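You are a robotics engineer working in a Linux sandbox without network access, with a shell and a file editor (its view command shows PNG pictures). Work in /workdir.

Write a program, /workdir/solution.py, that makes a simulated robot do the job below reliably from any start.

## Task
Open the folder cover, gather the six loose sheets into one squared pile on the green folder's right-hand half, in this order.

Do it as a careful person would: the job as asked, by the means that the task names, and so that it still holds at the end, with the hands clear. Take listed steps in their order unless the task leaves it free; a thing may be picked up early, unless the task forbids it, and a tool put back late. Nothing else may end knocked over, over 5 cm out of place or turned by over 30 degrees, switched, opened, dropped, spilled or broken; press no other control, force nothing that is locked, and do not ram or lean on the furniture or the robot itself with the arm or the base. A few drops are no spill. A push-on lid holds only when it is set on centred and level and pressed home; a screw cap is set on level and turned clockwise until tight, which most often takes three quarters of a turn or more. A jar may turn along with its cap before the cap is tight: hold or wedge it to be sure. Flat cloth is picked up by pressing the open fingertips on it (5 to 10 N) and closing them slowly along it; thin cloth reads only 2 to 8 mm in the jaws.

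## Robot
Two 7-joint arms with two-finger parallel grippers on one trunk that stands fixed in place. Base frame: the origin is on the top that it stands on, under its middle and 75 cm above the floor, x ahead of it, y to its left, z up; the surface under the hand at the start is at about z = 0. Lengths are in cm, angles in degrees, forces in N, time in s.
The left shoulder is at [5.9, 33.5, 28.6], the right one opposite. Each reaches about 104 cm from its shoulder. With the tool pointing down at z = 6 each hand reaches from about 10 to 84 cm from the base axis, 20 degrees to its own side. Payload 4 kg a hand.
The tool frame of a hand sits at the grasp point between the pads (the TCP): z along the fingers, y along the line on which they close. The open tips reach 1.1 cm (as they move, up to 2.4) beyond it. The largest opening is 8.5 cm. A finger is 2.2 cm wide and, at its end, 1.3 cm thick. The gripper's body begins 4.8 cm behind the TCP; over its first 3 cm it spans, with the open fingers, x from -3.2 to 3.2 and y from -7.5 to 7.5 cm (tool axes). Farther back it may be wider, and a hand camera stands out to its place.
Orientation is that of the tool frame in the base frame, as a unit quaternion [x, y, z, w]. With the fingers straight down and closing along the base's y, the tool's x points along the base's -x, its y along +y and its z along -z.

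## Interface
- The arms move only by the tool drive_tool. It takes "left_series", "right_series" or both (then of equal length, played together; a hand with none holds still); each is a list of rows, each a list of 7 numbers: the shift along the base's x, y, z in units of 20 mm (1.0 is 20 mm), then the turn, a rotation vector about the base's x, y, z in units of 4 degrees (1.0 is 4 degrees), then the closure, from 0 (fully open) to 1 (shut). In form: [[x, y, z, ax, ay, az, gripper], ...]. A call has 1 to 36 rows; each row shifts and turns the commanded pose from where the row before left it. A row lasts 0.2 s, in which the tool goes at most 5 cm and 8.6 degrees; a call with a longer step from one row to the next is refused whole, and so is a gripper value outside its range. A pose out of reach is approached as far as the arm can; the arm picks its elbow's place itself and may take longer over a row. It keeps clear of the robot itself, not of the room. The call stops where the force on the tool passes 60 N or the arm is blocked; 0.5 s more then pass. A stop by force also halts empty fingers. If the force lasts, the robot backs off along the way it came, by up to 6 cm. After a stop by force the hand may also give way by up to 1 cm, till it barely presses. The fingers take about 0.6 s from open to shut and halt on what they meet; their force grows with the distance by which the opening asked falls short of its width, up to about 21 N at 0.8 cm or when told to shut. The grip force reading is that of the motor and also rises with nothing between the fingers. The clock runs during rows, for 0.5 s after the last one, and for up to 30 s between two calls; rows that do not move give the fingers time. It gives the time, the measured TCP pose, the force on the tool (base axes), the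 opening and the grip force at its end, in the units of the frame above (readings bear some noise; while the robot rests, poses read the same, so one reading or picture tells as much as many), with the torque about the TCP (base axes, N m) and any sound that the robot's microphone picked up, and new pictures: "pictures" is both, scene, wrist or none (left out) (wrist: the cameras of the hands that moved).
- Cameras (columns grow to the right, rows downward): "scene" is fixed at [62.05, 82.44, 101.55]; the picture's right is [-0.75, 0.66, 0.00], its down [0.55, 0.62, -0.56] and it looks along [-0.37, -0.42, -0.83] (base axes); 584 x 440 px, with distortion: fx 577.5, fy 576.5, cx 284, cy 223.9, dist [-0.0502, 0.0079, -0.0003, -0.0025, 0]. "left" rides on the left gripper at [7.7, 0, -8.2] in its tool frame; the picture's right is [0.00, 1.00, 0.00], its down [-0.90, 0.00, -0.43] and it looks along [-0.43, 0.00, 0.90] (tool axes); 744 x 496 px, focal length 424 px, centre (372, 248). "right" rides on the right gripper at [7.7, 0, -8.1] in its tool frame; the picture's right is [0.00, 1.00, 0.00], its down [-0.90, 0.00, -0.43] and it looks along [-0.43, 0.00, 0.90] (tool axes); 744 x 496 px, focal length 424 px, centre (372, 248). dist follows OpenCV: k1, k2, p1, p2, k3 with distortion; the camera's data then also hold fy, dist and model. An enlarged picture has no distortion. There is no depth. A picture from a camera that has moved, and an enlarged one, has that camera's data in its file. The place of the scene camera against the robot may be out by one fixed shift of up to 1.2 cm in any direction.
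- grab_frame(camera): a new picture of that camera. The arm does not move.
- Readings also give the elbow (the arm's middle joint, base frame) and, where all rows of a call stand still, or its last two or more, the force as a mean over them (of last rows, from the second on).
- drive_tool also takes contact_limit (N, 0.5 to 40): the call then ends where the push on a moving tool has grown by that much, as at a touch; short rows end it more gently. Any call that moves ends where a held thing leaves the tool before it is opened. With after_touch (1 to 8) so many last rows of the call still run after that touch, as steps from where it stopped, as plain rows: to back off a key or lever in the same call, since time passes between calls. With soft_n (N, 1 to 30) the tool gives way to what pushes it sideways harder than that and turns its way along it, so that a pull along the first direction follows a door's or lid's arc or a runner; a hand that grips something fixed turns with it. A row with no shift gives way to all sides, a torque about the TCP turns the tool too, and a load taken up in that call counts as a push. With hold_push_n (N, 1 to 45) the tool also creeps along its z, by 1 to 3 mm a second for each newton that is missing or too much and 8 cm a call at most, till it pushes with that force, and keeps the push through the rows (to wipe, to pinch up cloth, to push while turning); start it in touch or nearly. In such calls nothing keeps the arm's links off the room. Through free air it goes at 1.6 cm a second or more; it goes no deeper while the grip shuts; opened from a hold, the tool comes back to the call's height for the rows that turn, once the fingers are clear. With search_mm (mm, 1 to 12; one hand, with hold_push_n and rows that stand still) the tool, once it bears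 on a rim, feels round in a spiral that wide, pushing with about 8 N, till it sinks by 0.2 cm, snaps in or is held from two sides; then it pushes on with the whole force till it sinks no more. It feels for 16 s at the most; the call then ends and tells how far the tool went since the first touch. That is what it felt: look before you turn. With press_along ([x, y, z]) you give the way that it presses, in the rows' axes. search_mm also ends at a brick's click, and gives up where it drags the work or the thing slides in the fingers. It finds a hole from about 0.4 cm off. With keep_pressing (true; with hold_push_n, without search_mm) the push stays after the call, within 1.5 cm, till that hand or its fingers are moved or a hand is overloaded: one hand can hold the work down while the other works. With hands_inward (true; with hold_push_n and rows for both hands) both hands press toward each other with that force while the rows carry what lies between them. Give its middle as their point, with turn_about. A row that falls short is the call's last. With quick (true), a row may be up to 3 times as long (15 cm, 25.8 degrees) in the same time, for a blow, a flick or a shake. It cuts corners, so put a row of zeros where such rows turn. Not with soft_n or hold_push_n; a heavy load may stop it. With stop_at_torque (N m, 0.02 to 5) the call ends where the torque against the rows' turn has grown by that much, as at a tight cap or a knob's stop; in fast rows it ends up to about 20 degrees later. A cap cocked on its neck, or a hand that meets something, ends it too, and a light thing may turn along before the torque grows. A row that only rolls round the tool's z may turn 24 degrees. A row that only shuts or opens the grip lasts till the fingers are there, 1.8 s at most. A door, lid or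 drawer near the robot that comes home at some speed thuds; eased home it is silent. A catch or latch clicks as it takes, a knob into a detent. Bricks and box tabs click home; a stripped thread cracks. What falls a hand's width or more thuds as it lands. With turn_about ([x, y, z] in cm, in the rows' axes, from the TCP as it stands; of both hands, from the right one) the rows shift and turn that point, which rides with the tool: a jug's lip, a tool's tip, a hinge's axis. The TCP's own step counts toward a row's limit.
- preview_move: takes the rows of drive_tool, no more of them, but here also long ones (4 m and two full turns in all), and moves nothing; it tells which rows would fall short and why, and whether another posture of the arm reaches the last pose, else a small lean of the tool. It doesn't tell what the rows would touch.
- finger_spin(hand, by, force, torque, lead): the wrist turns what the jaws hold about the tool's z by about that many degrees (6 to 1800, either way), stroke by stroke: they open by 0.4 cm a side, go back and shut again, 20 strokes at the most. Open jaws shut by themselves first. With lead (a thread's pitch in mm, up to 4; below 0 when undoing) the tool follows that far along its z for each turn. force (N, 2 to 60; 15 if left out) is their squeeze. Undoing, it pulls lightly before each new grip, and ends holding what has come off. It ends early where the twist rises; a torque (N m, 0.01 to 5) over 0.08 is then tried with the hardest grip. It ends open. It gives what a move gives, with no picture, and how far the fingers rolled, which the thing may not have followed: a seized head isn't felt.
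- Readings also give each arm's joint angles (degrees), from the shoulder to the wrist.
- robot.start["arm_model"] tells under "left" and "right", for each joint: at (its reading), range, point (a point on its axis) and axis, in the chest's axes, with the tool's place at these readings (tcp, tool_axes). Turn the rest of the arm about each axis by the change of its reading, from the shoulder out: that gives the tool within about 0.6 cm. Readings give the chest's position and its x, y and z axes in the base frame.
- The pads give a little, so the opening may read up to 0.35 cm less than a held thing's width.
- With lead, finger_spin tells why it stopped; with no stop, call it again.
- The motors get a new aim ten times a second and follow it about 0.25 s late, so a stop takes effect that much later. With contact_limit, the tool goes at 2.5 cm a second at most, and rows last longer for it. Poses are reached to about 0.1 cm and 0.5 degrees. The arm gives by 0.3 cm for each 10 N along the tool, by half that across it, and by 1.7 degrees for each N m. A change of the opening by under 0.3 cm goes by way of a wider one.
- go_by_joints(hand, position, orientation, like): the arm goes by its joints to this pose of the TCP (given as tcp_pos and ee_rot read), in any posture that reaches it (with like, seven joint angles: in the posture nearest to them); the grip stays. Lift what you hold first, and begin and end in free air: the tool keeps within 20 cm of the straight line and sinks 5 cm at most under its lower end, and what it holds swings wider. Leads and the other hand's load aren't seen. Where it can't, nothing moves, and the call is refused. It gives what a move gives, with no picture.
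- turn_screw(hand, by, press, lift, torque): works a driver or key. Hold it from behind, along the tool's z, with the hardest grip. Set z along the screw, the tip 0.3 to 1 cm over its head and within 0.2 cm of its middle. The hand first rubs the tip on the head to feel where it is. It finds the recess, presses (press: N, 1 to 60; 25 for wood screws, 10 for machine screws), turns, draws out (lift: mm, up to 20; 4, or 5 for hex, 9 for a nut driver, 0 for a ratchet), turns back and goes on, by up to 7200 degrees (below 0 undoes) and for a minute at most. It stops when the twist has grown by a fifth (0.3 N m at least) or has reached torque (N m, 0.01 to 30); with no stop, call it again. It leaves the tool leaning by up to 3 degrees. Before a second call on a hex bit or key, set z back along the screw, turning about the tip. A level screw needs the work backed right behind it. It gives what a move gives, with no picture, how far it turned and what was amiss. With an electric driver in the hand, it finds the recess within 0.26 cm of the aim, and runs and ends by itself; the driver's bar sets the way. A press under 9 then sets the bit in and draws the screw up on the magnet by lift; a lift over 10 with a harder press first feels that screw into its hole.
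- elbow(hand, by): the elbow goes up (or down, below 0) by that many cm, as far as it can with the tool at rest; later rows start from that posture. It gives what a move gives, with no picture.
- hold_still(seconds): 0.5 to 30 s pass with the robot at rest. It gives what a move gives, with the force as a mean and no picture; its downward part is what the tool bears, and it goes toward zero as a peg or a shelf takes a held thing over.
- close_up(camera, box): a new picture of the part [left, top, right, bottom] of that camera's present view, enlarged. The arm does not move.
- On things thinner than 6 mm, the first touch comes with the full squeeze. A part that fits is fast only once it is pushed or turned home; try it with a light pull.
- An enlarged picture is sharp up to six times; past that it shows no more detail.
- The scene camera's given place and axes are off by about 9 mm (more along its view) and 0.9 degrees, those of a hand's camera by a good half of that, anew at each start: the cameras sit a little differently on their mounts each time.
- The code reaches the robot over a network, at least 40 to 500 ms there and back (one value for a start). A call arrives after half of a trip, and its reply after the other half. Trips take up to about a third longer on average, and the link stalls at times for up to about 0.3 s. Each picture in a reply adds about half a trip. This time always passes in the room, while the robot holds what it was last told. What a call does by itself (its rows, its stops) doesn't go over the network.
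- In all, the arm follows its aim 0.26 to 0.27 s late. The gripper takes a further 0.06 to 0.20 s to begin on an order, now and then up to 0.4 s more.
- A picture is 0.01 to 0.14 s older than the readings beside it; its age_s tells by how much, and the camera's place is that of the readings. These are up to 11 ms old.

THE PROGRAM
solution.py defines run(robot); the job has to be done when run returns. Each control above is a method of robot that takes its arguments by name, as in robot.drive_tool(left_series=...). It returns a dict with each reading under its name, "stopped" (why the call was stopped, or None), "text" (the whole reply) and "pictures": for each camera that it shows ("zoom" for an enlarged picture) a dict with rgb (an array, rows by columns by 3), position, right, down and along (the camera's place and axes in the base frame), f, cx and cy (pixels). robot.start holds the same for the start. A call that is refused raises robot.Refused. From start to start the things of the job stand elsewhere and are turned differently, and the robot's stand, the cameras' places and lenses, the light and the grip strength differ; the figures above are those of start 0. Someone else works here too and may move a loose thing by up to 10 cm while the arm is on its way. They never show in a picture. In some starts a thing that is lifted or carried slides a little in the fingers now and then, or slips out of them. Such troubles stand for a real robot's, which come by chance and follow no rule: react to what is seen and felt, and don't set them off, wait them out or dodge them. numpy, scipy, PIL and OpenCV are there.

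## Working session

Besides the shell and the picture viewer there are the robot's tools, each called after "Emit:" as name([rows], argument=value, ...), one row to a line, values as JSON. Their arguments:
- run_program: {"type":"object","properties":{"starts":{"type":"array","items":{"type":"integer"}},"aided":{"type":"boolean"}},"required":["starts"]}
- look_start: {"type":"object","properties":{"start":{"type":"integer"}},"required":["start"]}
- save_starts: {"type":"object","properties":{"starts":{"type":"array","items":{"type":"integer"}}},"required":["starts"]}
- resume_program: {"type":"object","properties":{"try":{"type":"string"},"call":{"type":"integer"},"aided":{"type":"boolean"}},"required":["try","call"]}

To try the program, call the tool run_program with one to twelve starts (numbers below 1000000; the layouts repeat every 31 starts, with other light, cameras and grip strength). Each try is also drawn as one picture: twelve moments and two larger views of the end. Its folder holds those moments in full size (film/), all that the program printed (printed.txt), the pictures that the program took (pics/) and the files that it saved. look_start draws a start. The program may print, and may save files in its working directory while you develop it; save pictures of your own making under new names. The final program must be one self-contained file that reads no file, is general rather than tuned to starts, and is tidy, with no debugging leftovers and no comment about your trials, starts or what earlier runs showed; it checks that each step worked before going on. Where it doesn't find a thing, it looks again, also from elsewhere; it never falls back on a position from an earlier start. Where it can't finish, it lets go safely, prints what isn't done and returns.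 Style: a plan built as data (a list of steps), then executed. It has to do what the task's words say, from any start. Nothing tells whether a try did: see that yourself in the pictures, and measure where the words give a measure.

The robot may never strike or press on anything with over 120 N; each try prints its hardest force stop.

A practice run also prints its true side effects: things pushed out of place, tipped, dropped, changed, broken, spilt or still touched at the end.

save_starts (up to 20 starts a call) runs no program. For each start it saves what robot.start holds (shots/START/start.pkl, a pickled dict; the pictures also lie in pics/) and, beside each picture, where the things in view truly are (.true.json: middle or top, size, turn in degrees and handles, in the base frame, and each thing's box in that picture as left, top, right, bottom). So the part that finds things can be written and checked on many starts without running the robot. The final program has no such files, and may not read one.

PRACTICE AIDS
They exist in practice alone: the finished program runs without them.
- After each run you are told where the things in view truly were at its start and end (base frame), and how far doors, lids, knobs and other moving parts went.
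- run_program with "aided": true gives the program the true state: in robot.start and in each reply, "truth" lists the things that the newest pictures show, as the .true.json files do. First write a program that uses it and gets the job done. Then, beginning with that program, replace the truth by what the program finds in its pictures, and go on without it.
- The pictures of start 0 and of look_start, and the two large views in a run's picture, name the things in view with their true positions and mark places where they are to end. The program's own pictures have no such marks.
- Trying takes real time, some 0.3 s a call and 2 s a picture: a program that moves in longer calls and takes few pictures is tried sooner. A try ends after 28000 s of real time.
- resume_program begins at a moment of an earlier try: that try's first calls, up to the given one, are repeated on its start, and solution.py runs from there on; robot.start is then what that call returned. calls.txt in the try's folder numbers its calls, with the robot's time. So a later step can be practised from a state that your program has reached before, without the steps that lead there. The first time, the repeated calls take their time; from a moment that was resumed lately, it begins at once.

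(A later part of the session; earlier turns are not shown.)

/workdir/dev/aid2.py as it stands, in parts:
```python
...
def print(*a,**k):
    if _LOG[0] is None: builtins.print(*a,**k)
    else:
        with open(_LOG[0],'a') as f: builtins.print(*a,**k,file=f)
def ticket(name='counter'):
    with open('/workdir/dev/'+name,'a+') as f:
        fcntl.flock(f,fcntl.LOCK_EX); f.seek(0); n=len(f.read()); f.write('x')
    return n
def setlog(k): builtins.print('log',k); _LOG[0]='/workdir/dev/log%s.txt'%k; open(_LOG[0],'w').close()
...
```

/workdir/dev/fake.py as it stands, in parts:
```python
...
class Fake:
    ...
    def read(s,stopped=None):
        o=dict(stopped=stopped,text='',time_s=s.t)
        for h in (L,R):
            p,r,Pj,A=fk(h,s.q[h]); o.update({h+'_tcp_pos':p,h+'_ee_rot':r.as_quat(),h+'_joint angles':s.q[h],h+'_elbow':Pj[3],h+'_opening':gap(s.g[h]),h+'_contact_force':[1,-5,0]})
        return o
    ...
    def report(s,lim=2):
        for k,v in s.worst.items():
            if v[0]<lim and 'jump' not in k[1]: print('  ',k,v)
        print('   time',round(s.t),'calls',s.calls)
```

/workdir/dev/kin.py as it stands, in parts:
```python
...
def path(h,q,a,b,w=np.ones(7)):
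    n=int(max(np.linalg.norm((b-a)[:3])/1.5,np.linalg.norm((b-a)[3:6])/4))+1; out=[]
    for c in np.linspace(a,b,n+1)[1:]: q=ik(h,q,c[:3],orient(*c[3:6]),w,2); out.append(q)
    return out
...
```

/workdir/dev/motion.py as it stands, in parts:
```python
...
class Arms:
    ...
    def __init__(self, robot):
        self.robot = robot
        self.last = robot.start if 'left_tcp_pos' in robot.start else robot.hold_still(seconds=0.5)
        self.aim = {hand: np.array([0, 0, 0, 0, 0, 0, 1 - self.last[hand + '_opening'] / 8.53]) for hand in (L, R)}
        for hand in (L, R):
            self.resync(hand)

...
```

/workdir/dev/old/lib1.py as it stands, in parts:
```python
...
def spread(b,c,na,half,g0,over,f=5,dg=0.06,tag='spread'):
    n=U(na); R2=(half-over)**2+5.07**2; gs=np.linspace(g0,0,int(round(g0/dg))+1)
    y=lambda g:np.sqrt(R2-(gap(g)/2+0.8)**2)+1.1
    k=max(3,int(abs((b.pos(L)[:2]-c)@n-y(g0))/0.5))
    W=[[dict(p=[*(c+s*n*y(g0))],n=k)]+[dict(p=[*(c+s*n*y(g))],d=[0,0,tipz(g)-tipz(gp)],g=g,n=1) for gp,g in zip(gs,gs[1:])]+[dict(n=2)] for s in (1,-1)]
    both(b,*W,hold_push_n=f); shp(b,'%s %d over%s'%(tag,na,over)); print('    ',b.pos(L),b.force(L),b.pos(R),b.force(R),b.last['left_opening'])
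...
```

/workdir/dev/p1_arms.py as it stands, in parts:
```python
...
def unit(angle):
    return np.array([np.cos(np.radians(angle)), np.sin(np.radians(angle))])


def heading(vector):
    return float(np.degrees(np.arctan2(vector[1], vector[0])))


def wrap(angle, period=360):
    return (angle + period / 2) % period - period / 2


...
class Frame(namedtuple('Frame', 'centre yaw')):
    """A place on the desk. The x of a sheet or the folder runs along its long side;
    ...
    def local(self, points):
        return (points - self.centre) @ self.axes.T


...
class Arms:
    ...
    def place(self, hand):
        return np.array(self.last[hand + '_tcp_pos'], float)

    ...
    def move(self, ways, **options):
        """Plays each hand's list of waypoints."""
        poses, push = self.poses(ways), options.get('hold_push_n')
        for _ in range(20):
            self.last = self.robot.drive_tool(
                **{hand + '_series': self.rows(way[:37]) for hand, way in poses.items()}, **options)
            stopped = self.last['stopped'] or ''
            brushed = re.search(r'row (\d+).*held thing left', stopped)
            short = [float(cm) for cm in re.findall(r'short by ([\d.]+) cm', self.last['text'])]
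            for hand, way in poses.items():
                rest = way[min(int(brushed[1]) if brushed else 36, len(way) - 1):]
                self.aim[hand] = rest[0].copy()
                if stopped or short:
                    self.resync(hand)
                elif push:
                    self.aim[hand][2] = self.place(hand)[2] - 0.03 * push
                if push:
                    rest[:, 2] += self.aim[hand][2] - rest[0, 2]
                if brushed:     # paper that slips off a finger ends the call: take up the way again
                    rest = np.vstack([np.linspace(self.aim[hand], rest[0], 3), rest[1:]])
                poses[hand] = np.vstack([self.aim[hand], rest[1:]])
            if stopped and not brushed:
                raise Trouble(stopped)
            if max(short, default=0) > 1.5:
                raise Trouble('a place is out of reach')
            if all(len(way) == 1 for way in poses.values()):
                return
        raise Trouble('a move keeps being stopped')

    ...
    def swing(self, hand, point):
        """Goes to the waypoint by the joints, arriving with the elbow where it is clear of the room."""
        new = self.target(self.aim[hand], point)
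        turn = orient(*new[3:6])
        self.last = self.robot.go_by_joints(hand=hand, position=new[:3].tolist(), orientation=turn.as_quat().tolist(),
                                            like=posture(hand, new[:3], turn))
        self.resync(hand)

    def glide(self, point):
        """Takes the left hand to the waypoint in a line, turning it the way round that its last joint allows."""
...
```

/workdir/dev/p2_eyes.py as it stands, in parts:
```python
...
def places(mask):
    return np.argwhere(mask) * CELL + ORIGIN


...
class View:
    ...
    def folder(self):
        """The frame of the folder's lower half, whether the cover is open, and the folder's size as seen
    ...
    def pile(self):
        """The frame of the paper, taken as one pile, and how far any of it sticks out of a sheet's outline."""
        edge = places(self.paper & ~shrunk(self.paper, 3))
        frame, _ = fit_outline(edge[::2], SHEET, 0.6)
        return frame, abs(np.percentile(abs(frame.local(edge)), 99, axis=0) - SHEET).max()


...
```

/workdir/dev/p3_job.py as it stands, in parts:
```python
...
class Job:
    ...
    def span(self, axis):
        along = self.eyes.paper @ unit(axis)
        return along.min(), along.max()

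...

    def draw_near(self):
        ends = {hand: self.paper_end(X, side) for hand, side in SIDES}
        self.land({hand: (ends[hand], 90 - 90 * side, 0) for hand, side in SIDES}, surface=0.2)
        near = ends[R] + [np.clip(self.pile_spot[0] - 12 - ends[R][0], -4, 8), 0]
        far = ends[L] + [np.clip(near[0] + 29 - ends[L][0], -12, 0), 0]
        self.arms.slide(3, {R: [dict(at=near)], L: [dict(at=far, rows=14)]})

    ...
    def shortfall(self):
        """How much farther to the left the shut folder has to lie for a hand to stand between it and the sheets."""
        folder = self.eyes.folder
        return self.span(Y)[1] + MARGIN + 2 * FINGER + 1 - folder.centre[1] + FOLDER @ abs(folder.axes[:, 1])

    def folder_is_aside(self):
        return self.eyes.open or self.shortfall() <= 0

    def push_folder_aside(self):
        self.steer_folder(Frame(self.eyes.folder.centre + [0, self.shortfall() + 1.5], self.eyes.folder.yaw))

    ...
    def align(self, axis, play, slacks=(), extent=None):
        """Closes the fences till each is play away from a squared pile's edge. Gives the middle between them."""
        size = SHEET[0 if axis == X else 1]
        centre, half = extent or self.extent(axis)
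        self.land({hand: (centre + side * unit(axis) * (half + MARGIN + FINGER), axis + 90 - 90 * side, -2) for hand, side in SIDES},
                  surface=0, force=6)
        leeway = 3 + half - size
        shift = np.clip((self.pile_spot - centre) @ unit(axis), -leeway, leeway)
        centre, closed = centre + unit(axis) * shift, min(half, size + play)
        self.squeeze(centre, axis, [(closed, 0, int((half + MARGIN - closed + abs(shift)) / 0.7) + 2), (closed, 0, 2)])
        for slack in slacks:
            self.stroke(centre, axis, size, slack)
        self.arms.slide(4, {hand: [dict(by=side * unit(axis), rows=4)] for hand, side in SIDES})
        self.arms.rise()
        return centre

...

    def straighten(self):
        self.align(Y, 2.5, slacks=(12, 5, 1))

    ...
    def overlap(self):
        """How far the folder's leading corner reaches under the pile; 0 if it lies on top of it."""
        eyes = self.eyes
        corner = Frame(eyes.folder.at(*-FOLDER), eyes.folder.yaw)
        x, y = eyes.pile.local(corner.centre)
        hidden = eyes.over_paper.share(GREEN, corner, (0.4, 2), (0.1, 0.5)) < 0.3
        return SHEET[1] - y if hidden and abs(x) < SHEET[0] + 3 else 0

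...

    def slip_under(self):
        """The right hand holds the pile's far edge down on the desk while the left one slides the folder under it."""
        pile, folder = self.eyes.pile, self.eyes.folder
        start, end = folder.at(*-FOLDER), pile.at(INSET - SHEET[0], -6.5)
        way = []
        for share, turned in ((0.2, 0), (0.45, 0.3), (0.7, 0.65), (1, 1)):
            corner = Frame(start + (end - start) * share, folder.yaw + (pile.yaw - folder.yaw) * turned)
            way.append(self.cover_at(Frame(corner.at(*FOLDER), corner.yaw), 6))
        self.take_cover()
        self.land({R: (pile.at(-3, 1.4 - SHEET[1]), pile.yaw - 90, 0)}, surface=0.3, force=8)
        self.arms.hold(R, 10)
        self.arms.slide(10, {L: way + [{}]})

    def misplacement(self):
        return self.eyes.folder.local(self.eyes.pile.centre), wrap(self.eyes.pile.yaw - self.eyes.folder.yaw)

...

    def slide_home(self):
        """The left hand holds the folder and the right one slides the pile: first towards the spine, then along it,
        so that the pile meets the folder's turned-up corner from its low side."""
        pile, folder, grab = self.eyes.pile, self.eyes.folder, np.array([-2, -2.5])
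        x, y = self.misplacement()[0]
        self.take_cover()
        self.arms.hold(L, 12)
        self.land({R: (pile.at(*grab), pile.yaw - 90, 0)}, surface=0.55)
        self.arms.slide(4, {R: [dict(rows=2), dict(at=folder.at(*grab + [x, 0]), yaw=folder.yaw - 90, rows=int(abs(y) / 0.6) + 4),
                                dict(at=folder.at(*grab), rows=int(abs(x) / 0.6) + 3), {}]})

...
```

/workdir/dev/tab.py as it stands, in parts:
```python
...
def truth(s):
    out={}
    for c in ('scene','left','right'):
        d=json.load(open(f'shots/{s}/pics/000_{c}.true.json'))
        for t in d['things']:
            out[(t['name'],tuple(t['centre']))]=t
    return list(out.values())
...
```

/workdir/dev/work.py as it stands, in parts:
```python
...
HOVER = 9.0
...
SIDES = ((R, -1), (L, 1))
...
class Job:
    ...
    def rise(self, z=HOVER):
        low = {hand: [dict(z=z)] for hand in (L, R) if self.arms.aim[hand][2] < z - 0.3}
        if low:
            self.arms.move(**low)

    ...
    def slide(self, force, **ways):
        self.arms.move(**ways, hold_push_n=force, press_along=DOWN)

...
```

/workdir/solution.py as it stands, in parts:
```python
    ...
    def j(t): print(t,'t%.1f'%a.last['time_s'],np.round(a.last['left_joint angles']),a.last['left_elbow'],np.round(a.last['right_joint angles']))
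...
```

```bash
cd /workdir && cat solution.py; echo -----; cat dev/aid2.py; echo -----; cat dev/aid.py; echo ----; cat dev/chk0.py; echo ----; cat dev/fake.py; echo ----; cat dev/check.py; echo; echo ----; cat dev/cl.py
```

```text
for _f in ('p1_arms','aid2'): exec(open('/workdir/dev/%s.py'%_f).read())
def run(robot):
    k=ticket(); setlog(k); a=Arms(robot)
    def j(t): print(t,'t%.1f'%a.last['time_s'],np.round(a.last['left_joint angles']),a.last['left_elbow'],np.round(a.last['right_joint angles']))
    j('start')
    if a.last['right_joint angles'][5]<0: a.swing(R,dict(z=40))
    a.swing(R,dict(at=[14,0,18],yaw=-180,lean=0,roll=0)); j('park')
    st=lambda y:dict(at=[42.7,y,45],yaw=-180,lean=15,roll=0,grip=0)
    a.swing(L,st(62)); out=[]
    for y in (62,40,20,3):
        a.glide(st(y)); j(y); o=robot.grab_frame(camera=L); out.append((y,o['pictures'][L],o['truth']))
    pickle.dump(out,open('/workdir/dev/looks/s%d.pkl'%k,'wb'))
    a.glide(dict(at=[55,8,12],yaw=0,lean=0)); j('xf'); a.glide(dict(at=[33,24,12],yaw=90)); j('yf'); a.glide(st(10)); j('back')
-----
import builtins,fcntl,pickle
_LOG=[None]
def print(*a,**k):
    if _LOG[0] is None: builtins.print(*a,**k)
    else:
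        with open(_LOG[0],'a') as f: builtins.print(*a,**k,file=f)
def ticket(name='counter'):
    with open('/workdir/dev/'+name,'a+') as f:
        fcntl.flock(f,fcntl.LOCK_EX); f.seek(0); n=len(f.read()); f.write('x')
    return n
def setlog(k): builtins.print('log',k); _LOG[0]='/workdir/dev/log%s.txt'%k; open(_LOG[0],'w').close()
np.set_printoptions(precision=2,suppress=True,linewidth=200)
-----
import builtins,fcntl,time
_LOG=[None]
def print(*a,**k):
    if _LOG[0] is None: builtins.print(*a,**k)
    else:
        with open(_LOG[0],'a') as f: builtins.print(*a,**k,file=f)
def ticket(name='counter'):
    with open('/workdir/dev/'+name,'a+') as f:
        fcntl.flock(f,fcntl.LOCK_EX); f.seek(0); n=len(f.read()); f.write('x')
    return n
def setlog(k): builtins.print('log',k); _LOG[0]='/workdir/dev/log%s.txt'%k; open(_LOG[0],'w').close()
np.set_printoptions(precision=2,suppress=True,linewidth=200)
KNOWN={}
def T(b,name): return KNOWN[name]
def see(b,cam='scene'):
    o=b.robot.grab_frame(camera=cam); b.truth=o.get('truth') or []
    for t in b.truth: KNOWN[t['name']]=t
    return o['pictures'][cam]
def sheetpose(t):
    c=np.array(t['corners'])[:,:2]; e=[c[1]-c[0]+c[2]-c[3],c[2]-c[1]+c[3]-c[0]]; e=max(e,key=np.linalg.norm)
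    return c.mean(0),wrap(heading(e),180)
def papers(b): return [t for t in b.truth if t['name']=='sheet of paper']
def shp(b,tag):
    see(b); print(tag,'t%.0f'%b.last['time_s'],' '.join('(%.2f %.2f a%.1f z%.1f)'%(*sheetpose(t)[0],sheetpose(t)[1],t['top_z']) for t in papers(b)))
def fol(b,tag):
    see(b); c=T(b,'folder cover'); f=T(b,'green folder'); print(tag,'t%.0f'%b.last['time_s'],'cover',c['now'],'base',f['centre'][:2],f['yaw'],f['tilt'],'FL',b.force(L),'FR',b.force(R))
def rel(b,tag):
    see(b); f=T(b,'green folder'); c0=np.array(f['centre'][:2]); a=unit(f['yaw']+90); v=unit(f['yaw']+180); o=[]
    for t in papers(b):
        c,al=sheetpose(t); o.append('(%.2f %.2f a%.1f z%.1f-%.1f)'%((c-c0)@a,(c-c0)@v,(al-f['yaw'])%180-90,np.array(t['corners'])[:,2].min(),t['top_z']))
    print(tag,'t%.0f'%b.last['time_s'],'F',f['centre'][:2],f['yaw'],' '.join(o))
def allcorners(b): return np.array([t['corners'] for t in papers(b)])[...,:2].reshape(-1,2)
def extent(b,na):
    see(b); C=allcorners(b); n=unit(na); t=unit(na+90); u=C@n; v=C@t
    return n*(u.max()+u.min())/2+t*(v.max()+v.min())/2,np.ptp(u)
def pilepose(b):
    see(b); P=[sheetpose(t) for t in papers(b)]
    return np.mean([p[0] for p in P],0),np.mean([p[1] for p in P])
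def folderpose(b):
    see(b); f=T(b,'green folder'); return np.array(f['centre'][:2]),f['yaw']
def elb(b,tag): print('   ',tag,'t%.0f'%b.last['time_s'],'R',b.place(R),np.round(b.last['right_joint angles']),'L',b.place(L),np.round(b.last['left_joint angles']))

def hg(b,axis): print('      half meas %.2f cmd %.2f'%((b.place(L)-b.place(R))[:2]@unit(axis)/2-1.1,(b.aim[L]-b.aim[R])[:2]@unit(axis)/2-1.1),'F',b.force(L),b.force(R))
class Rec:
    def __init__(s,robot,k): s._r=robot; s._f='/workdir/dev/joints%s.txt'%k; open(s._f,'w').close()
    def __getattr__(s,n):
        f=getattr(s._r,n)
        if n not in ('drive_tool','go_by_joints','elbow'): return f
        def g(**k):
            o=f(**k)
            with open(s._f,'a') as h: h.write(' '.join(map(str,[o['time_s'],int(n=='drive_tool'),*o['left_joint angles'],*o['right_joint angles']]))+'\n')
            return o
        return g
----
import sys,pickle
exec(open('/workdir/dev/fake.py').read())
exec(open('/workdir/dev/p1_arms.py').read())
def offset(s): return (0,0) if s in (0,25) else (5,-20) if s in (15,26) else (-5,-20) if s==28 else (0,-20) if s in (6,9,10,13,16,19,27) else (5,5)
for s in map(int,sys.argv[1:]):
    f=Fake(offset(s),pickle.load(open('/workdir/shots/%d/start.pkl'%s,'rb'))); a=Arms(f); print('start',s)
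    if a.last['right_joint angles'][5]<0: a.swing(R,dict(z=40))
    f.tag='park'; a.swing(R,dict(at=[14,0,18],yaw=-180,lean=0,roll=0))
    st=lambda y:dict(at=[42.7,y,45],yaw=-180,lean=15,roll=0,grip=0)
    f.tag='first'; a.swing(L,st(62))
    for y in (62,40,20,3):
        f.tag=str(y); a.glide(st(y))
        if s==0: print(y,f.q[L].round(),a.last['left_elbow'].round(),f.q[R].round(),a.last['right_elbow'].round())
    f.tag='rest';a.glide(dict(at=[55,8,12],yaw=0,lean=0)); a.glide(dict(at=[33,24,12],yaw=90)); a.glide(st(10))
    f.report(3)
----
import sys
exec(open('/workdir/dev/kin.py').read().split("if __name__")[0])
LIM=np.array([[-175,175],[-126,126],[-175,175],[2,145],[-175,175],[-117,117],[-175,175]])
def boxd(p,c,yaw,half,z0,z1):
    d=p[:,:2]-c; q=np.c_[abs(d@unit(yaw))-half[0],abs(d@unit(yaw+90))-half[1],np.maximum(z0-p[:,2],p[:,2]-z1)]
BOX={'rmon':((42,-24.7),-3.4,(26.8,1.3),9.3,42),'rstand':((43.2,-26.9),-3,(11.8,8.9),0,1.3),'lmon':((63.7,65.4),93.3,(25.2,1.3),9.3,42),'lstand':((67.3,66),93,(11.8,8.9),0,1.3),'tower':((74.6,-10),88,(16.6,4.6),0,34),'keyb':((73,28),90,(22,7),0,4.5),'mouse':((66.8,49),57,(6,3.2),0,3.6)}
def spheres(h,q):
    p,r,Pj,A=fk(h,q); S=SHOULDER[h]; E=Pj[3]; W=Pj[5]
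    pts=[np.linspace(S,E,12),np.linspace(E,W,9),np.linspace(W,p+r.apply([0,0,-12]),6),p+r.apply([[0,y,-6.5] for y in (-4.5,0,4.5)]),p+r.apply([[7.7,0,-8.2]]),p+r.apply([[0,4.7,0],[0,-4.7,0]])]
    rad=[4.6,4.4,4.6,3.2,3.0,1.1]; names=['upper','fore','wrist','body','cam','tip']
    return np.vstack(pts),np.concatenate([[a]*len(x) for a,x in zip(rad,pts)]),sum([[a]*len(x) for a,x in zip(names,pts)],[])
class Fake:
    class Refused(Exception): pass
    def __init__(s,off,start):
        s.off=np.array(off); s.q={}; s.cmd={}; s.g={L:0,R:0}; s.t=0; s.worst={}; s.tag='start'; s.calls=0; s.sw=[]
        for h in (L,R):
            q=np.array(start[h+'_joint angles'],float); s.q[h]=ik(h,q,np.array(start[h+'_tcp_pos']),Rot.from_quat(start[h+'_ee_rot']),it=6); s.cmd[h]=[np.array(start[h+'_tcp_pos']),Rot.from_quat(start[h+'_ee_rot'])]
        s.start=s.read()
    def read(s,stopped=None):
        o=dict(stopped=stopped,text='',time_s=s.t)
        for h in (L,R):
            p,r,Pj,A=fk(h,s.q[h]); o.update({h+'_tcp_pos':p,h+'_ee_rot':r.as_quat(),h+'_joint angles':s.q[h],h+'_elbow':Pj[3],h+'_opening':gap(s.g[h]),h+'_contact_force':[1,-5,0]})
        return o
    def note(s,k,v,info=''):
        k=(s.tag,k)
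        if v<s.worst.get(k,(99,))[0]: s.worst[k]=(round(float(v),1),info)
    def check(s,hands):
        SP={h:spheres(h,s.q[h]) for h in (L,R)}
        for h in hands:
            p,r,n=SP[h]; info=np.round(s.cmd[h][0]).tolist()
            for name,(c,yaw,half,z0,z1) in BOX.items():
                d=boxd(p,np.array(c)+s.off,yaw,half,z0,z1)-r; i=d.argmin(); s.note(h[0]+' '+name,d[i],(n[i],info))
            d=np.linalg.norm(p[:,:2],axis=1)-1.8-r; i=d.argmin(); s.note(h[0]+' pole',d[i],(n[i],info))
            for hh in (L,R):
                d=(np.linalg.norm(np.c_[p[:,:2]-SHOULDER[hh][:2],np.maximum(p[:,2]-30,0)],axis=1)-5-r)[21:]; i=d.argmin(); s.note(h[0]+' column',d[i],(n[21+i],info))
            m=np.minimum(s.q[h]-LIM[:,0],LIM[:,1]-s.q[h]); m[3]=min(145-s.q[h][3],s.q[h][3]-20); s.note(h[0]+' joint',m.min()-2,(m.argmin()+1,round(s.q[h][m.argmin()]),info))
            if not getattr(s,'quiet',0): s.note(h[0]+' ikerr',5-10*np.linalg.norm(fk(h,s.q[h])[0]-s.cmd[h][0]),info)
        d=np.linalg.norm(SP[L][0][:,None]-SP[R][0],axis=2)-SP[L][1][:,None]-SP[R][1]; i,j=np.unravel_index(d.argmin(),d.shape); s.note('arms',d[i,j],(SP[L][2][i],SP[R][2][j],np.round(s.cmd[L][0]).tolist(),np.round(s.cmd[R][0]).tolist()))
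    def drive_tool(s,left_series=None,right_series=None,**k):
        ser={h:x for h,x in ((L,left_series),(R,right_series)) if x}; n=len(list(ser.values())[0]); assert n<=36
        for i in range(n):
            for h,rows in ser.items():
                r=np.array(rows[i]); assert np.linalg.norm(r[:3])<=2.5 and np.linalg.norm(r[3:6])<=2.15,r
                for _ in range(2):
                    s.cmd[h]=[s.cmd[h][0]+r[:3],Rot.from_rotvec(r[3:6]*2,degrees=True)*s.cmd[h][1]]; s.q[h]=ik(h,s.q[h],*s.cmd[h],it=2)
                s.g[h]=r[6]
            s.check(ser)
        s.t+=0.2*n+0.7; s.calls+=1
        if R in ser: s.trace('drive')
        return s.read()
    def elbow(s,hand,by):
        h=hand; z1=fk(h,s.q[h])[2][3][2]+by
        for _ in range(200):
            p0,r0,Pj,A=fk(h,s.q[h]); J=np.vstack([np.cross(A,p0-Pj).T/100,A.T]); n=np.linalg.svd(J)[2][-1]
            dz=fk(h,s.q[h]+n*0.5)[2][3][2]-Pj[3][2]; 
            if (z1-Pj[3][2])*by<=0: break
            s.q[h]=ik(h,s.q[h]+n*1.5*np.sign(dz*by),*s.cmd[h],it=1); s.check([h])
        s.trace('elbow'); s.t+=2; s.calls+=1
        return s.read()
    def go_by_joints(s,hand,position,orientation,like):
        h=hand; s.cmd[h]=[np.array(position),Rot.from_quat(orientation)]; q=ik(h,like,*s.cmd[h],it=6); s.quiet=True
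        s.note(h[0]+' jump',6-abs(q-s.q[h]).max()/40,(s.q[h].round().tolist(),q.round().tolist())); z0=min(fk(h,s.q[h])[0][2],position[2])
        for qq in np.linspace(s.q[h],q,14):
            s.q[h]=qq; s.check([h]); s.note(h[0]+' low',fk(h,qq)[0][2]-2.5,np.round(position).tolist())
        if h==R: s.trace('joints')
        s.quiet=False; s.t+=3; s.calls+=1
        return s.read()
    def trace(s,w):
        import os
        if s.tag in os.environ.get('TR',''):
            p,r,n=SP=spheres(R,s.q[R]); c,yaw,half,z0,z1=BOX['rmon']; d=(boxd(p,np.array(c)+s.off,yaw,half,z0,z1)-r).min()
            print('     ',s.tag,w,s.cmd[R][0].round(),s.q[R].round(),'mon %.1f pole %.1f'%(d,(np.linalg.norm(p[:,:2],axis=1)-1.8-r).min()))
    def hold_still(s,seconds): return s.read()
    def report(s,lim=2):
        for k,v in s.worst.items():
            if v[0]<lim and 'jump' not in k[1]: print('  ',k,v)
        print('   time',round(s.t),'calls',s.calls)
----
exec(open('/workdir/dev/fake.py').read()); sys.path.insert(0,'/workdir/dev'); from tab import truth
exec(open('/workdir/dev/truth_eyes.py').read()); TE=Eyes
exec(open('/workdir/dev/work.py').read())
def fol(*a): pass
rel=elb=hg=fol
def pilepose(a): return e.cs.mean((0,1))[:2],0
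def rel(a,tag):
    if tag in('entered',): e.cs[:,:,:2]+=(a.place(L)+a.place(R))[:2]/2-e.cs.mean((0,1))[:2]
    if tag=='under': e.f=(e.cs.mean((0,1))[:2]+[0,4.9],-90)
def shp(a,tag):
    e.cs=e.cs.copy(); c=e.cs.mean(1)
    if tag=='drawn in': e.cs[:,:,:2]+=(np.array([[-.7,1.6],[-3,4.7],[-7.3,11],[-6,8],[-2.5,6],[-6,9]]))[:,None]
    if tag=='pressed': e.cs[:,:,1]+=(np.clip(c[:,1],0,a.place(L)[1]-7)-c[:,1])[:,None]
    if tag.startswith('closed 90'): e.cs[:,:,1]+=((a.place(L)[1]+a.place(R)[1])/2-c[:,1])[:,None]
    if tag.startswith('closed 0'): e.cs[:,:,0]+=((a.place(L)[0]+a.place(R)[0])/2-c[:,0])[:,None]
B=[t['corners'] for t in truth(0) if t['name']=='sheet of paper']
class Eyes(TE):
    def folder(s): return s.f
    base=folder
    def paper(s):
        m=np.zeros((400,640),np.uint8)
        for c in s.cs: cv2.fillConvexPoly(m,np.round((np.array(c)[:,1::-1]+[60,0])*4).astype(np.int32),1)
        s.m=m; return np.argwhere(m)/4-[0,60]
def offset(s): return (0,0) if s in (0,25) else (5,-20) if s in (15,26) else (-5,-20) if s==28 else (0,-20) if s in (6,9,10,13,16,19,27) else (5,5)
import os; P.update(eval(os.environ.get('P','{}')))
for s in map(int,sys.argv[1:]):
    off=offset(s); f=Fake(off,pickle.load(open('/workdir/shots/%d/start.pkl'%s,'rb'))); j=Job(f); e=j.eyes; print('start',s,off)
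    g=[t for t in truth(s) if t['name']=='green folder'][0]; e.f=(np.array(g['centre'][:2]),g['yaw']); e.cs=np.array(B)+[*off,0]
    d0=j.steer_folder
    def steer(c,goal,by,via):
        d0(c,goal,by,via); e.f=(goal,e.f[1]+(by if np.linalg.norm(c-SHOULDER[L][:2])>23.5 else 0))
    j.steer_folder=steer
    for name in os.environ.get('ST','sweep,place_folder,open_cover,square,transfer').split(','):
        f.tag=name; getattr(j,name)(); print('   %s t %.0f'%(name,f.t),end=';')
        if 0: e.cs=[np.array([[-19,-15,0],[21,-11,0],[19,15,0],[-21,11,0]])+[*j.pile_spot,0]]
    print(); f.report()

----
# compact log view: spreads instead of all sheets
import sys,re,numpy as np
full=sys.argv[1].split(',') if not sys.argv[1].isdigit() else []
for k in [a for a in sys.argv[1:] if a.isdigit()]:
    print('=== log',k)
    for l in open('/workdir/dev/log%s.txt'%k):
        l=l.rstrip()
        if l.startswith('    ') and 'half' not in full or l.startswith('BRUSHED') or l.startswith('minded'): continue
        m=re.findall(r'\((-?[\d.]+) (-?[\d.]+) a(-?[\d.]+) z([-\d.]+)\)',l)
        if m and not any(l.startswith(f) for f in full):
            a=np.array([[float(x) for x in r[:3]]+[float(r[3].split('-')[-1])] for r in m])
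            print(l[:l.index('(')],'x %.1f+%.2f y %.1f+%.2f a %.1f..%.1f z%.1f'%(a[:,0].min(),np.ptp(a[:,0]),a[:,1].min(),np.ptp(a[:,1]),a[:,2].min(),a[:,2].max(),a[:,3].max()), '' if len(m)==6 else 'n=%d'%len(m))
        else: print(l[:240])
```

```bash
cd /workdir && cat > dev/chk1.py <<'EOF'
import sys,pickle,os
exec(open('/workdir/dev/fake.py').read())
for f_ in ('p1_arms','p2_eyes','p3_job'): exec(open('/workdir/dev/%s.py'%f_).read())
sys.path.insert(0,'/workdir/dev'); from tab import truth
def offset(s): return (0,0) if s in (0,25) else (5,-20) if s in (15,26) else (-5,-20) if s==28 else (0,-20) if s in (6,9,10,13,16,19,27) else (5,5)
B=[(42.8,31.5,9.5),(46.6,16.7,12),(47.9,-4.7,-7),(48.2,5.4,2.5),(38,23.5,1.9),(37.9,2.8,2.5)]
grid=np.indices(CELLS).transpose(1,2,0)*CELL+ORIGIN
class FV:
    def share(s,*a): return 0
class FE(Eyes):
    def look(s):
        a=s.arms
        for i,y in enumerate(sorted([np.clip(s.sh[:,1].mean(),3,66),np.clip(s.folder.centre[1],3,66)],key=lambda y:abs(y-a.place(L)[1]))):
            st=dict(at=[42.7,y,45],yaw=-180,lean=15,roll=0,grip=0)
            if not i: a.swing(L,st)
            a.glide(st)
        m=np.zeros(CELLS,bool)
        for x,y,t in s.sh: m|=(abs(Frame(np.array([x,y]),t).local(grid))<SHEET).all(-1)
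        s.over_paper=FV(); s.over_paper.paper=m; s.paper=places(m); s.pile=Frame(s.sh[:,:2].mean(0),s.sh[:,2].mean()); s.overhang=0
for s in map(int,sys.argv[1:]):
    off=offset(s); f=Fake(off,pickle.load(open('/workdir/shots/%d/start.pkl'%s,'rb'))); j=Job(f); e=j.eyes=FE(j.arms); print('start',s,off)
    g=[t for t in truth(s) if t['name']=='green folder'][0]; e.folder=Frame(np.array(g['centre'][:2]),g['yaw']+90); e.open=False
    e.sh=np.array(B)+[*off,0]; j.look()
    def do(name,after=None):
        f.tag=name; t=f.t
        try: getattr(j,name)()
        except Trouble as x: print('   trouble',name,x)
        if after: after()
        f.tag=name+'.look'; j.look(); print('   %s %.0f'%(name,f.t-t),end=';')
    def a(): e.sh[:,:2]+=np.array([[-.7,1.6],[-3,4.7],[-7.3,11],[-6,8],[-2.5,6],[-6,9]])
    do('fetch',a)
    def a(): e.sh[:,1]=np.clip(e.sh[:,1],j.pile_spot[1]-5,j.pile_spot[1]+8)
    do('heap',a)
    if not j.folder_is_aside():
        def a(): e.folder=Frame(e.folder.centre+[0,j.shortfall()+1.5],e.folder.yaw)
        do('push_folder_aside',a)
    def a(): e.sh[:,1]=j.pile_spot[1]
    do('narrow',a)
    def a(): e.folder=j.folder_spot
    do('place_folder',a)
    def a(): e.open=True
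    f.read0=f.read
    do('open_cover',a)
    def a(): e.sh[:,0]=j.pile_spot[0]+(e.sh[:,0]-e.sh[:,0].mean())*.3
    do('draw_near',a)
    def a(): e.sh[:,0]=j.pile_spot[0]
    do('shorten',a)
    def a(): e.sh[:,2]=0
    do('straighten',a); do('square'); do('place_folder')
    def a(): e.sh[:,:2]=Frame(e.folder.at(*-FOLDER),0).at(SHEET[0]-INSET,-SHEET[1]+2.8)
    do('enter',a)
    def a(): e.folder=Frame(Frame(e.pile.at(INSET-SHEET[0],-6.5),0).at(*FOLDER),0)
    do('slip_under',a)
    def a(): e.sh[:,:2]=e.folder.centre
    do('slide_home',a); print('   folder',e.folder); do('part')
    print(); f.report(2.5)
EOF
python dev/chk1.py 0 1 6 28 2>&1 | cut -c1-220
```

```text
start 0 (0, 0)
   fetch 19;   heap 27;   narrow 28;   place_folder 37;   open_cover 59;   draw_near 27;   shorten 27;   straighten 48;   square 71;   place_folder 20;   enter 32;   slip_under 31;   slide_home 30;   folder Frame(centre=
   part 29;
   ('start', 'r rmon') (1.5, ('upper', [14.0, 0.0, 18.0]))
   ('open_cover', 'arms') (1.5, ('wrist', 'cam', [37.0, 52.0, 22.0], [22.0, 47.0, 26.0]))
   ('open_cover', 'r rmon') (0.0, ('upper', [24.0, 36.0, 10.0]))
   ('open_cover.look', 'r rmon') (2.4, ('upper', [14.0, 0.0, 18.0]))
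   ('shorten', 'r rmon') (2.0, ('upper', [14.0, 11.0, 2.0]))
   ('straighten', 'arms') (1.1, ('cam', 'cam', [32.0, 22.0, 1.0], [32.0, -1.0, 1.0]))
   ('straighten', 'r rmon') (1.7, ('upper', [32.0, -5.0, 2.0]))
   ('square', 'arms') (0.0, ('cam', 'cam', [39.0, 18.0, 9.0], [32.0, -2.0, 9.0]))
   ('square', 'r rmon') (1.8, ('upper', [32.0, -4.0, 2.0]))
   ('slide_home', 'r rmon') (1.7, ('upper', [35.0, 25.0, 2.0]))
   ('slide_home.look', 'r rmon') (1.7, ('upper', [14.0, 0.0, 18.0]))
   ('part', 'arms') (0.8, ('wrist', 'cam', [40.0, 43.0, 2.0], [37.0, 27.0, 6.0]))
   ('part', 'r pole') (-4.5, ('upper', [32.0, 11.0, 2.0]))
   ('part.look', 'r pole') (-4.7, ('upper', [32.0, 11.0, 6.0]))
   time 494 calls 215
start 1 (5, 5)
   fetch 19;   heap 27;   narrow 28;   place_folder 32;   open_cover 59;   draw_near 27;   shorten 27;   straighten 48;   square 71;   place_folder 20;   enter 32;   slip_under 31;   slide_home 30;   folder Frame(centre=
   part 29;
   ('open_cover', 'arms') (1.5, ('wrist', 'cam', [37.0, 52.0, 22.0], [22.0, 47.0, 26.0]))
   ('straighten', 'arms') (1.1, ('cam', 'cam', [32.0, 23.0, 1.0], [32.0, -1.0, 1.0]))
   ('square', 'arms') (0.0, ('cam', 'cam', [39.0, 18.0, 9.0], [32.0, -1.0, 9.0]))
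   ('part', 'arms') (0.8, ('wrist', 'cam', [40.0, 43.0, 2.0], [37.0, 27.0, 6.0]))
   ('part', 'r pole') (-4.5, ('upper', [32.0, 11.0, 2.0]))
   ('part.look', 'r pole') (-4.6, ('upper', [32.0, 11.0, 6.0]))
   time 489 calls 215
start 6 (0, -20)
   fetch 21;   heap 26;   push_folder_aside 18;   narrow 27;   place_folder 37;   open_cover 59;   draw_near 27;   shorten 27;   straighten 48;   square 71;   place_folder 20;   enter 32;   slip_under 31;   slide_home 30
   part 29;
   ('place_folder', 'l joint') (2.4, (np.int64(4), 141, [30.0, 45.0, 2.0]))
   ('open_cover', 'arms') (1.5, ('wrist', 'cam', [37.0, 46.0, 22.0], [22.0, 41.0, 26.0]))
   ('straighten', 'arms') (1.1, ('cam', 'cam', [32.0, 17.0, 1.0], [32.0, -7.0, 1.0]))
   ('straighten.look', 'arms') (1.7, ('cam', 'cam', [32.0, 18.0, 9.0], [14.0, 0.0, 18.0]))
   ('square', 'arms') (0.0, ('cam', 'cam', [39.0, 12.0, 9.0], [32.0, -7.0, 9.0]))
   ('part', 'arms') (0.8, ('wrist', 'cam', [40.0, 37.0, 2.0], [37.0, 21.0, 6.0]))
   ('part', 'r pole') (0.1, ('upper', [32.0, 5.0, 2.0]))
   ('part.look', 'r pole') (-1.5, ('upper', [32.0, 5.0, 9.0]))
   time 512 calls 225
start 28 (-5, -20)
   fetch 21;   heap 26;   push_folder_aside 18;   narrow 27;   place_folder 41;   open_cover 59;   draw_near 27;   shorten 27;   straighten 48;   square 71;   place_folder 20;   enter 32;   slip_under 31;   slide_home 30
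   part 29;
   ('start', 'r joint') (1.2, (np.int64(6), 114, [37.0, 6.0, 40.0]))
   ('heap', 'r pole') (1.5, ('upper', [34.0, -8.0, 2.0]))
   ('heap.look', 'r pole') (-0.2, ('upper', [34.0, -8.0, 9.0]))
   ('narrow', 'r pole') (1.5, ('upper', [33.0, -10.0, 9.0]))
   ('narrow.look', 'r pole') (1.5, ('upper', [14.0, 0.0, 18.0]))
   ('open_cover', 'arms') (1.5, ('wrist', 'cam', [37.0, 46.0, 22.0], [22.0, 41.0, 26.0]))
   ('straighten', 'arms') (1.1, ('cam', 'cam', [32.0, 17.0, 1.0], [32.0, -7.0, 1.0]))
   ('straighten.look', 'arms') (1.7, ('cam', 'cam', [32.0, 18.0, 9.0], [14.0, 0.0, 18.0]))
   ('square', 'arms') (0.0, ('cam', 'cam', [39.0, 12.0, 9.0], [32.0, -7.0, 9.0]))
   ('part', 'arms') (0.8, ('wrist', 'cam', [40.0, 37.0, 2.0], [37.0, 21.0, 6.0]))
   ('part', 'r pole') (0.1, ('upper', [32.0, 5.0, 2.0]))
   ('part.look', 'l lmon') (2.4, ('cam', [43.0, 21.0, 45.0]))
   ('part.look', 'r pole') (-1.5, ('upper', [32.0, 5.0, 9.0]))
   time 519 calls 227
```

```bash
cd /workdir && df -h . | tail -1 && du -sh runs shots dev && ls runs/027*/ | head; ls runs/027*/*/ | head -30; python - <<'EOF'
import re
p='/workdir/dev/p3_job.py'; s=open(p).read()
s=s.replace("""        self.arms.slide(4, {hand: [dict(by=side * unit(axis), rows=4)] for hand, side in SIDES})
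        self.arms.rise()
""","""        self.arms.slide(4, {hand: [dict(by=side * unit(axis), rows=4)] for hand, side in SIDES})
        self.arms.move({L: [dict(z=4), dict(by=unit(axis) * 5, z=HOVER)], R: [dict(z=4), dict(z=HOVER)]})
""")
open(p,'w').write(s)
EOF
python dev/chk1.py 0 28 2>&1 | grep -v part | cut -c1-160; grep -n "def " dev/work.py | head -40
```

```text
/dev/vda        252G  3.0G   79G   4% /
1.5G	runs
124M	shots
76M	dev
runs/027_start0/:
calls.txt
film
film.png
pics
printed.txt
solution.py

runs/027_start1/:
calls.txt
runs/027_start0/film/:
00_0s.png
01_12s.png
02_12s.png
03_24s.png
04_24s.png
05_30s.png
06_30s.png
07_38s.png
08_38s.png
09_44s.png
10_44s.png
11_44s.png

runs/027_start0/pics/:
000_left.json
000_left.png
000_right.json
000_right.png
000_scene.json
000_scene.png
007_left.json
007_left.png
009_left.json
009_left.png
012_left.json
012_left.png
014_left.json
014_left.png

start 0 (0, 0)
   fetch 19;   heap 27;   narrow 28;   place_folder 37;   open_cover 59;   draw_near 27;   shorten 28;   straighten 48;   square 72;   place_folder 20;   enter 
   ('start', 'r rmon') (1.5, ('upper', [14.0, 0.0, 18.0]))
   ('open_cover', 'arms') (1.5, ('wrist', 'cam', [37.0, 52.0, 22.0], [22.0, 47.0, 26.0]))
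   ('open_cover', 'r rmon') (0.0, ('upper', [24.0, 36.0, 10.0]))
   ('open_cover.look', 'r rmon') (2.4, ('upper', [14.0, 0.0, 18.0]))
   ('shorten', 'r rmon') (2.0, ('upper', [14.0, 11.0, 2.0]))
   ('straighten', 'arms') (1.1, ('cam', 'cam', [32.0, 22.0, 1.0], [32.0, -1.0, 1.0]))
   ('straighten', 'r rmon') (1.7, ('upper', [32.0, -5.0, 2.0]))
   ('square', 'arms') (0.9, ('cam', 'cam', [32.0, 22.0, 1.0], [32.0, -1.0, 1.0]))
   ('square', 'r rmon') (1.8, ('upper', [32.0, -4.0, 2.0]))
   ('slide_home', 'r rmon') (1.7, ('upper', [35.0, 25.0, 2.0]))
   ('slide_home.look', 'r rmon') (1.7, ('upper', [14.0, 0.0, 18.0]))
   time 495 calls 215
start 28 (-5, -20)
   fetch 21;   heap 26;   push_folder_aside 18;   narrow 27;   place_folder 41;   open_cover 59;   draw_near 27;   shorten 28;   straighten 48;   square 72;   p
   ('start', 'r joint') (1.2, (np.int64(6), 114, [37.0, 6.0, 40.0]))
   ('heap', 'r pole') (1.5, ('upper', [34.0, -8.0, 2.0]))
   ('heap.look', 'r pole') (-0.2, ('upper', [34.0, -8.0, 9.0]))
   ('narrow', 'r pole') (1.4, ('upper', [33.0, -10.0, 9.0]))
   ('narrow.look', 'r pole') (1.4, ('upper', [14.0, 0.0, 18.0]))
   ('open_cover', 'arms') (1.5, ('wrist', 'cam', [37.0, 46.0, 22.0], [22.0, 41.0, 26.0]))
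   ('straighten', 'arms') (1.1, ('cam', 'cam', [32.0, 17.0, 1.0], [32.0, -7.0, 1.0]))
   ('square', 'arms') (0.9, ('cam', 'cam', [32.0, 16.0, 1.0], [32.0, -6.0, 1.0]))
   time 520 calls 227
12:    def __init__(self, robot):
18:    def rise(self, z=HOVER):
23:    def park(self):
26:    def land(self, spots, grip=0.0, surface=0.0, force=4):
34:    def slide(self, force, **ways):
38:    def sweep(self):
70:    def steer_folder(self, centre, goal, by, via):
91:    def place_folder(self):
101:    def open_cover(self, tilt=10):
108:        def arc(offset, radius, angle):
111:        def lifter(point, tilt, **more):
114:        def receiver(radius, angle, grip):
149:    def fences(self, centre, axis, half):
153:    def squeeze(self, axis, stages, force=None):
163:    def approach(self, centre, axis, half):
167:    def stroke(self, centre, axis, size, slack):
169:        def wide(grip):
179:    def let_go(self, axis, by=1.0):
183:    def extent(self, axis):
190:    def align(self, axis, play, slacks=()):
202:    def square(self):
210:    def enter(self):
227:    def slip_under(self):
233:        def spot(centre, yaw):
244:    def centre_pile(self, force):
249:        def spot(c, a):
259:    def transfer(self):
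```

```bash
cd /workdir && cat > dev/spy.py <<'EOF'
# development wrapper: logs what is seen against the truth, saves the look pictures
import os
KNOWN={}
def sheetpose(t):
    c=np.array(t['corners'])[:,:2]; e=[c[1]-c[0]+c[2]-c[3],c[2]-c[1]+c[3]-c[0]]; e=max(e,key=np.linalg.norm)
    return (*c.mean(0),wrap(heading(e),180),t['top_z'])
class Spy:
    def __init__(s,robot,k): s._r=robot; s.k=k; s.n=0; s.shots=[]; s.calls=0; s.sheets=[]
    def __getattr__(s,n):
        f=getattr(s._r,n)
        if n in('Refused','start'): return f
        def g(**k):
            try: o=f(**k)
            except s._r.Refused as e: print('    REFUSED',n,str(e)[:300]); raise
            s.calls+=1
            if o.get('stopped'): print('    STOP call',s.calls,n,o['stopped'][:200])
            if 'short by' in o['text']: print('    SHORT call',s.calls,re.findall(r'[^\n]*short by[^\n]*',o['text'])[0][:200])
            if n=='grab_frame':
                tr=o.get('truth') or []
                for t in tr: KNOWN[t['name']]=t
                sh=[sheetpose(t) for t in tr if t['name']=='sheet of paper']
                if len(sh)>=len(s.sheets): s.sheets=sh
                p=dict(o['pictures'][k['camera']]); p['rgb']=cv2.imencode('.png',p['rgb'])[1]; s.shots.append((p,tr))
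            return o
        return g
_look=Job.look
def look(job):
    r=job.arms.robot; r.shots=[]; r.sheets=[]; e=job.eyes; before=(e.scale,e.offset.copy())
    try: _look(job)
    finally:
        pickle.dump((r.shots,before),open('/workdir/dev/pics/%s_%02d.pkl'%(r.k,r.n),'wb')); r.n+=1
    s='  look %d call %d t%.0f F(%.1f %.1f a%.1f %s) P(%.1f %.1f a%.1f o%.2f) x%.1f..%.1f y%.1f..%.1f'%(r.n-1,r.calls,job.arms.last['time_s'],*e.folder.centre,e.folder.yaw,'open' if e.open else 'shut',*e.pile.centre,e.pile.yaw,e.overhang,*job.span(X),*job.span(Y))
    if e.open: s+=' ov%.1f rel(%.2f %.2f a%.1f)'%(job.overlap(),*job.misplacement()[0],job.misplacement()[1])
    print(s)
    if 'green folder' in KNOWN and r.sheets:
        f=KNOWN['green folder']; F=Frame(np.array(f['centre'][:2]),wrap(f['yaw']+90)); a=np.array(r.sheets); m=a.mean(0)
        s='      true F(%.1f %.1f a%.1f c%s) P(%.1f %.1f a%.1f) spread(%.2f %.2f a%.1f) z%.1f n%d'%(*F.centre,F.yaw,KNOWN.get('folder cover',{}).get('now'),*m[:3],*np.ptp(a,axis=0)[:3],a[:,3].max(),len(a))
        if e.open: s+=' rel(%.2f %.2f a%.1f)'%(*F.local(m[:2]),wrap(m[2]-F.yaw))
        print(s)
Job.look=look
_run=run
def run(robot):
    k=ticket(); setlog(k); os.makedirs('/workdir/dev/pics',exist_ok=True)
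    for f in os.listdir('/workdir/dev/pics'):
        if f.startswith('%s_'%k): os.remove('/workdir/dev/pics/'+f)
    print('start tcp',robot.start['left_tcp_pos'])
    try: _run(Spy(robot,k))
    except Exception:
        import traceback; print(traceback.format_exc()); raise
EOF
cat > solution.py <<'EOF'
for _f in ('p1_arms','p2_eyes','p3_job','aid2','spy'): exec(compile(open('/workdir/dev/%s.py'%_f).read(),_f,'exec'))
EOF
rm -f dev/counter; python -c "exec(open('solution.py').read()); print('ok')"
```

```text
ok
```

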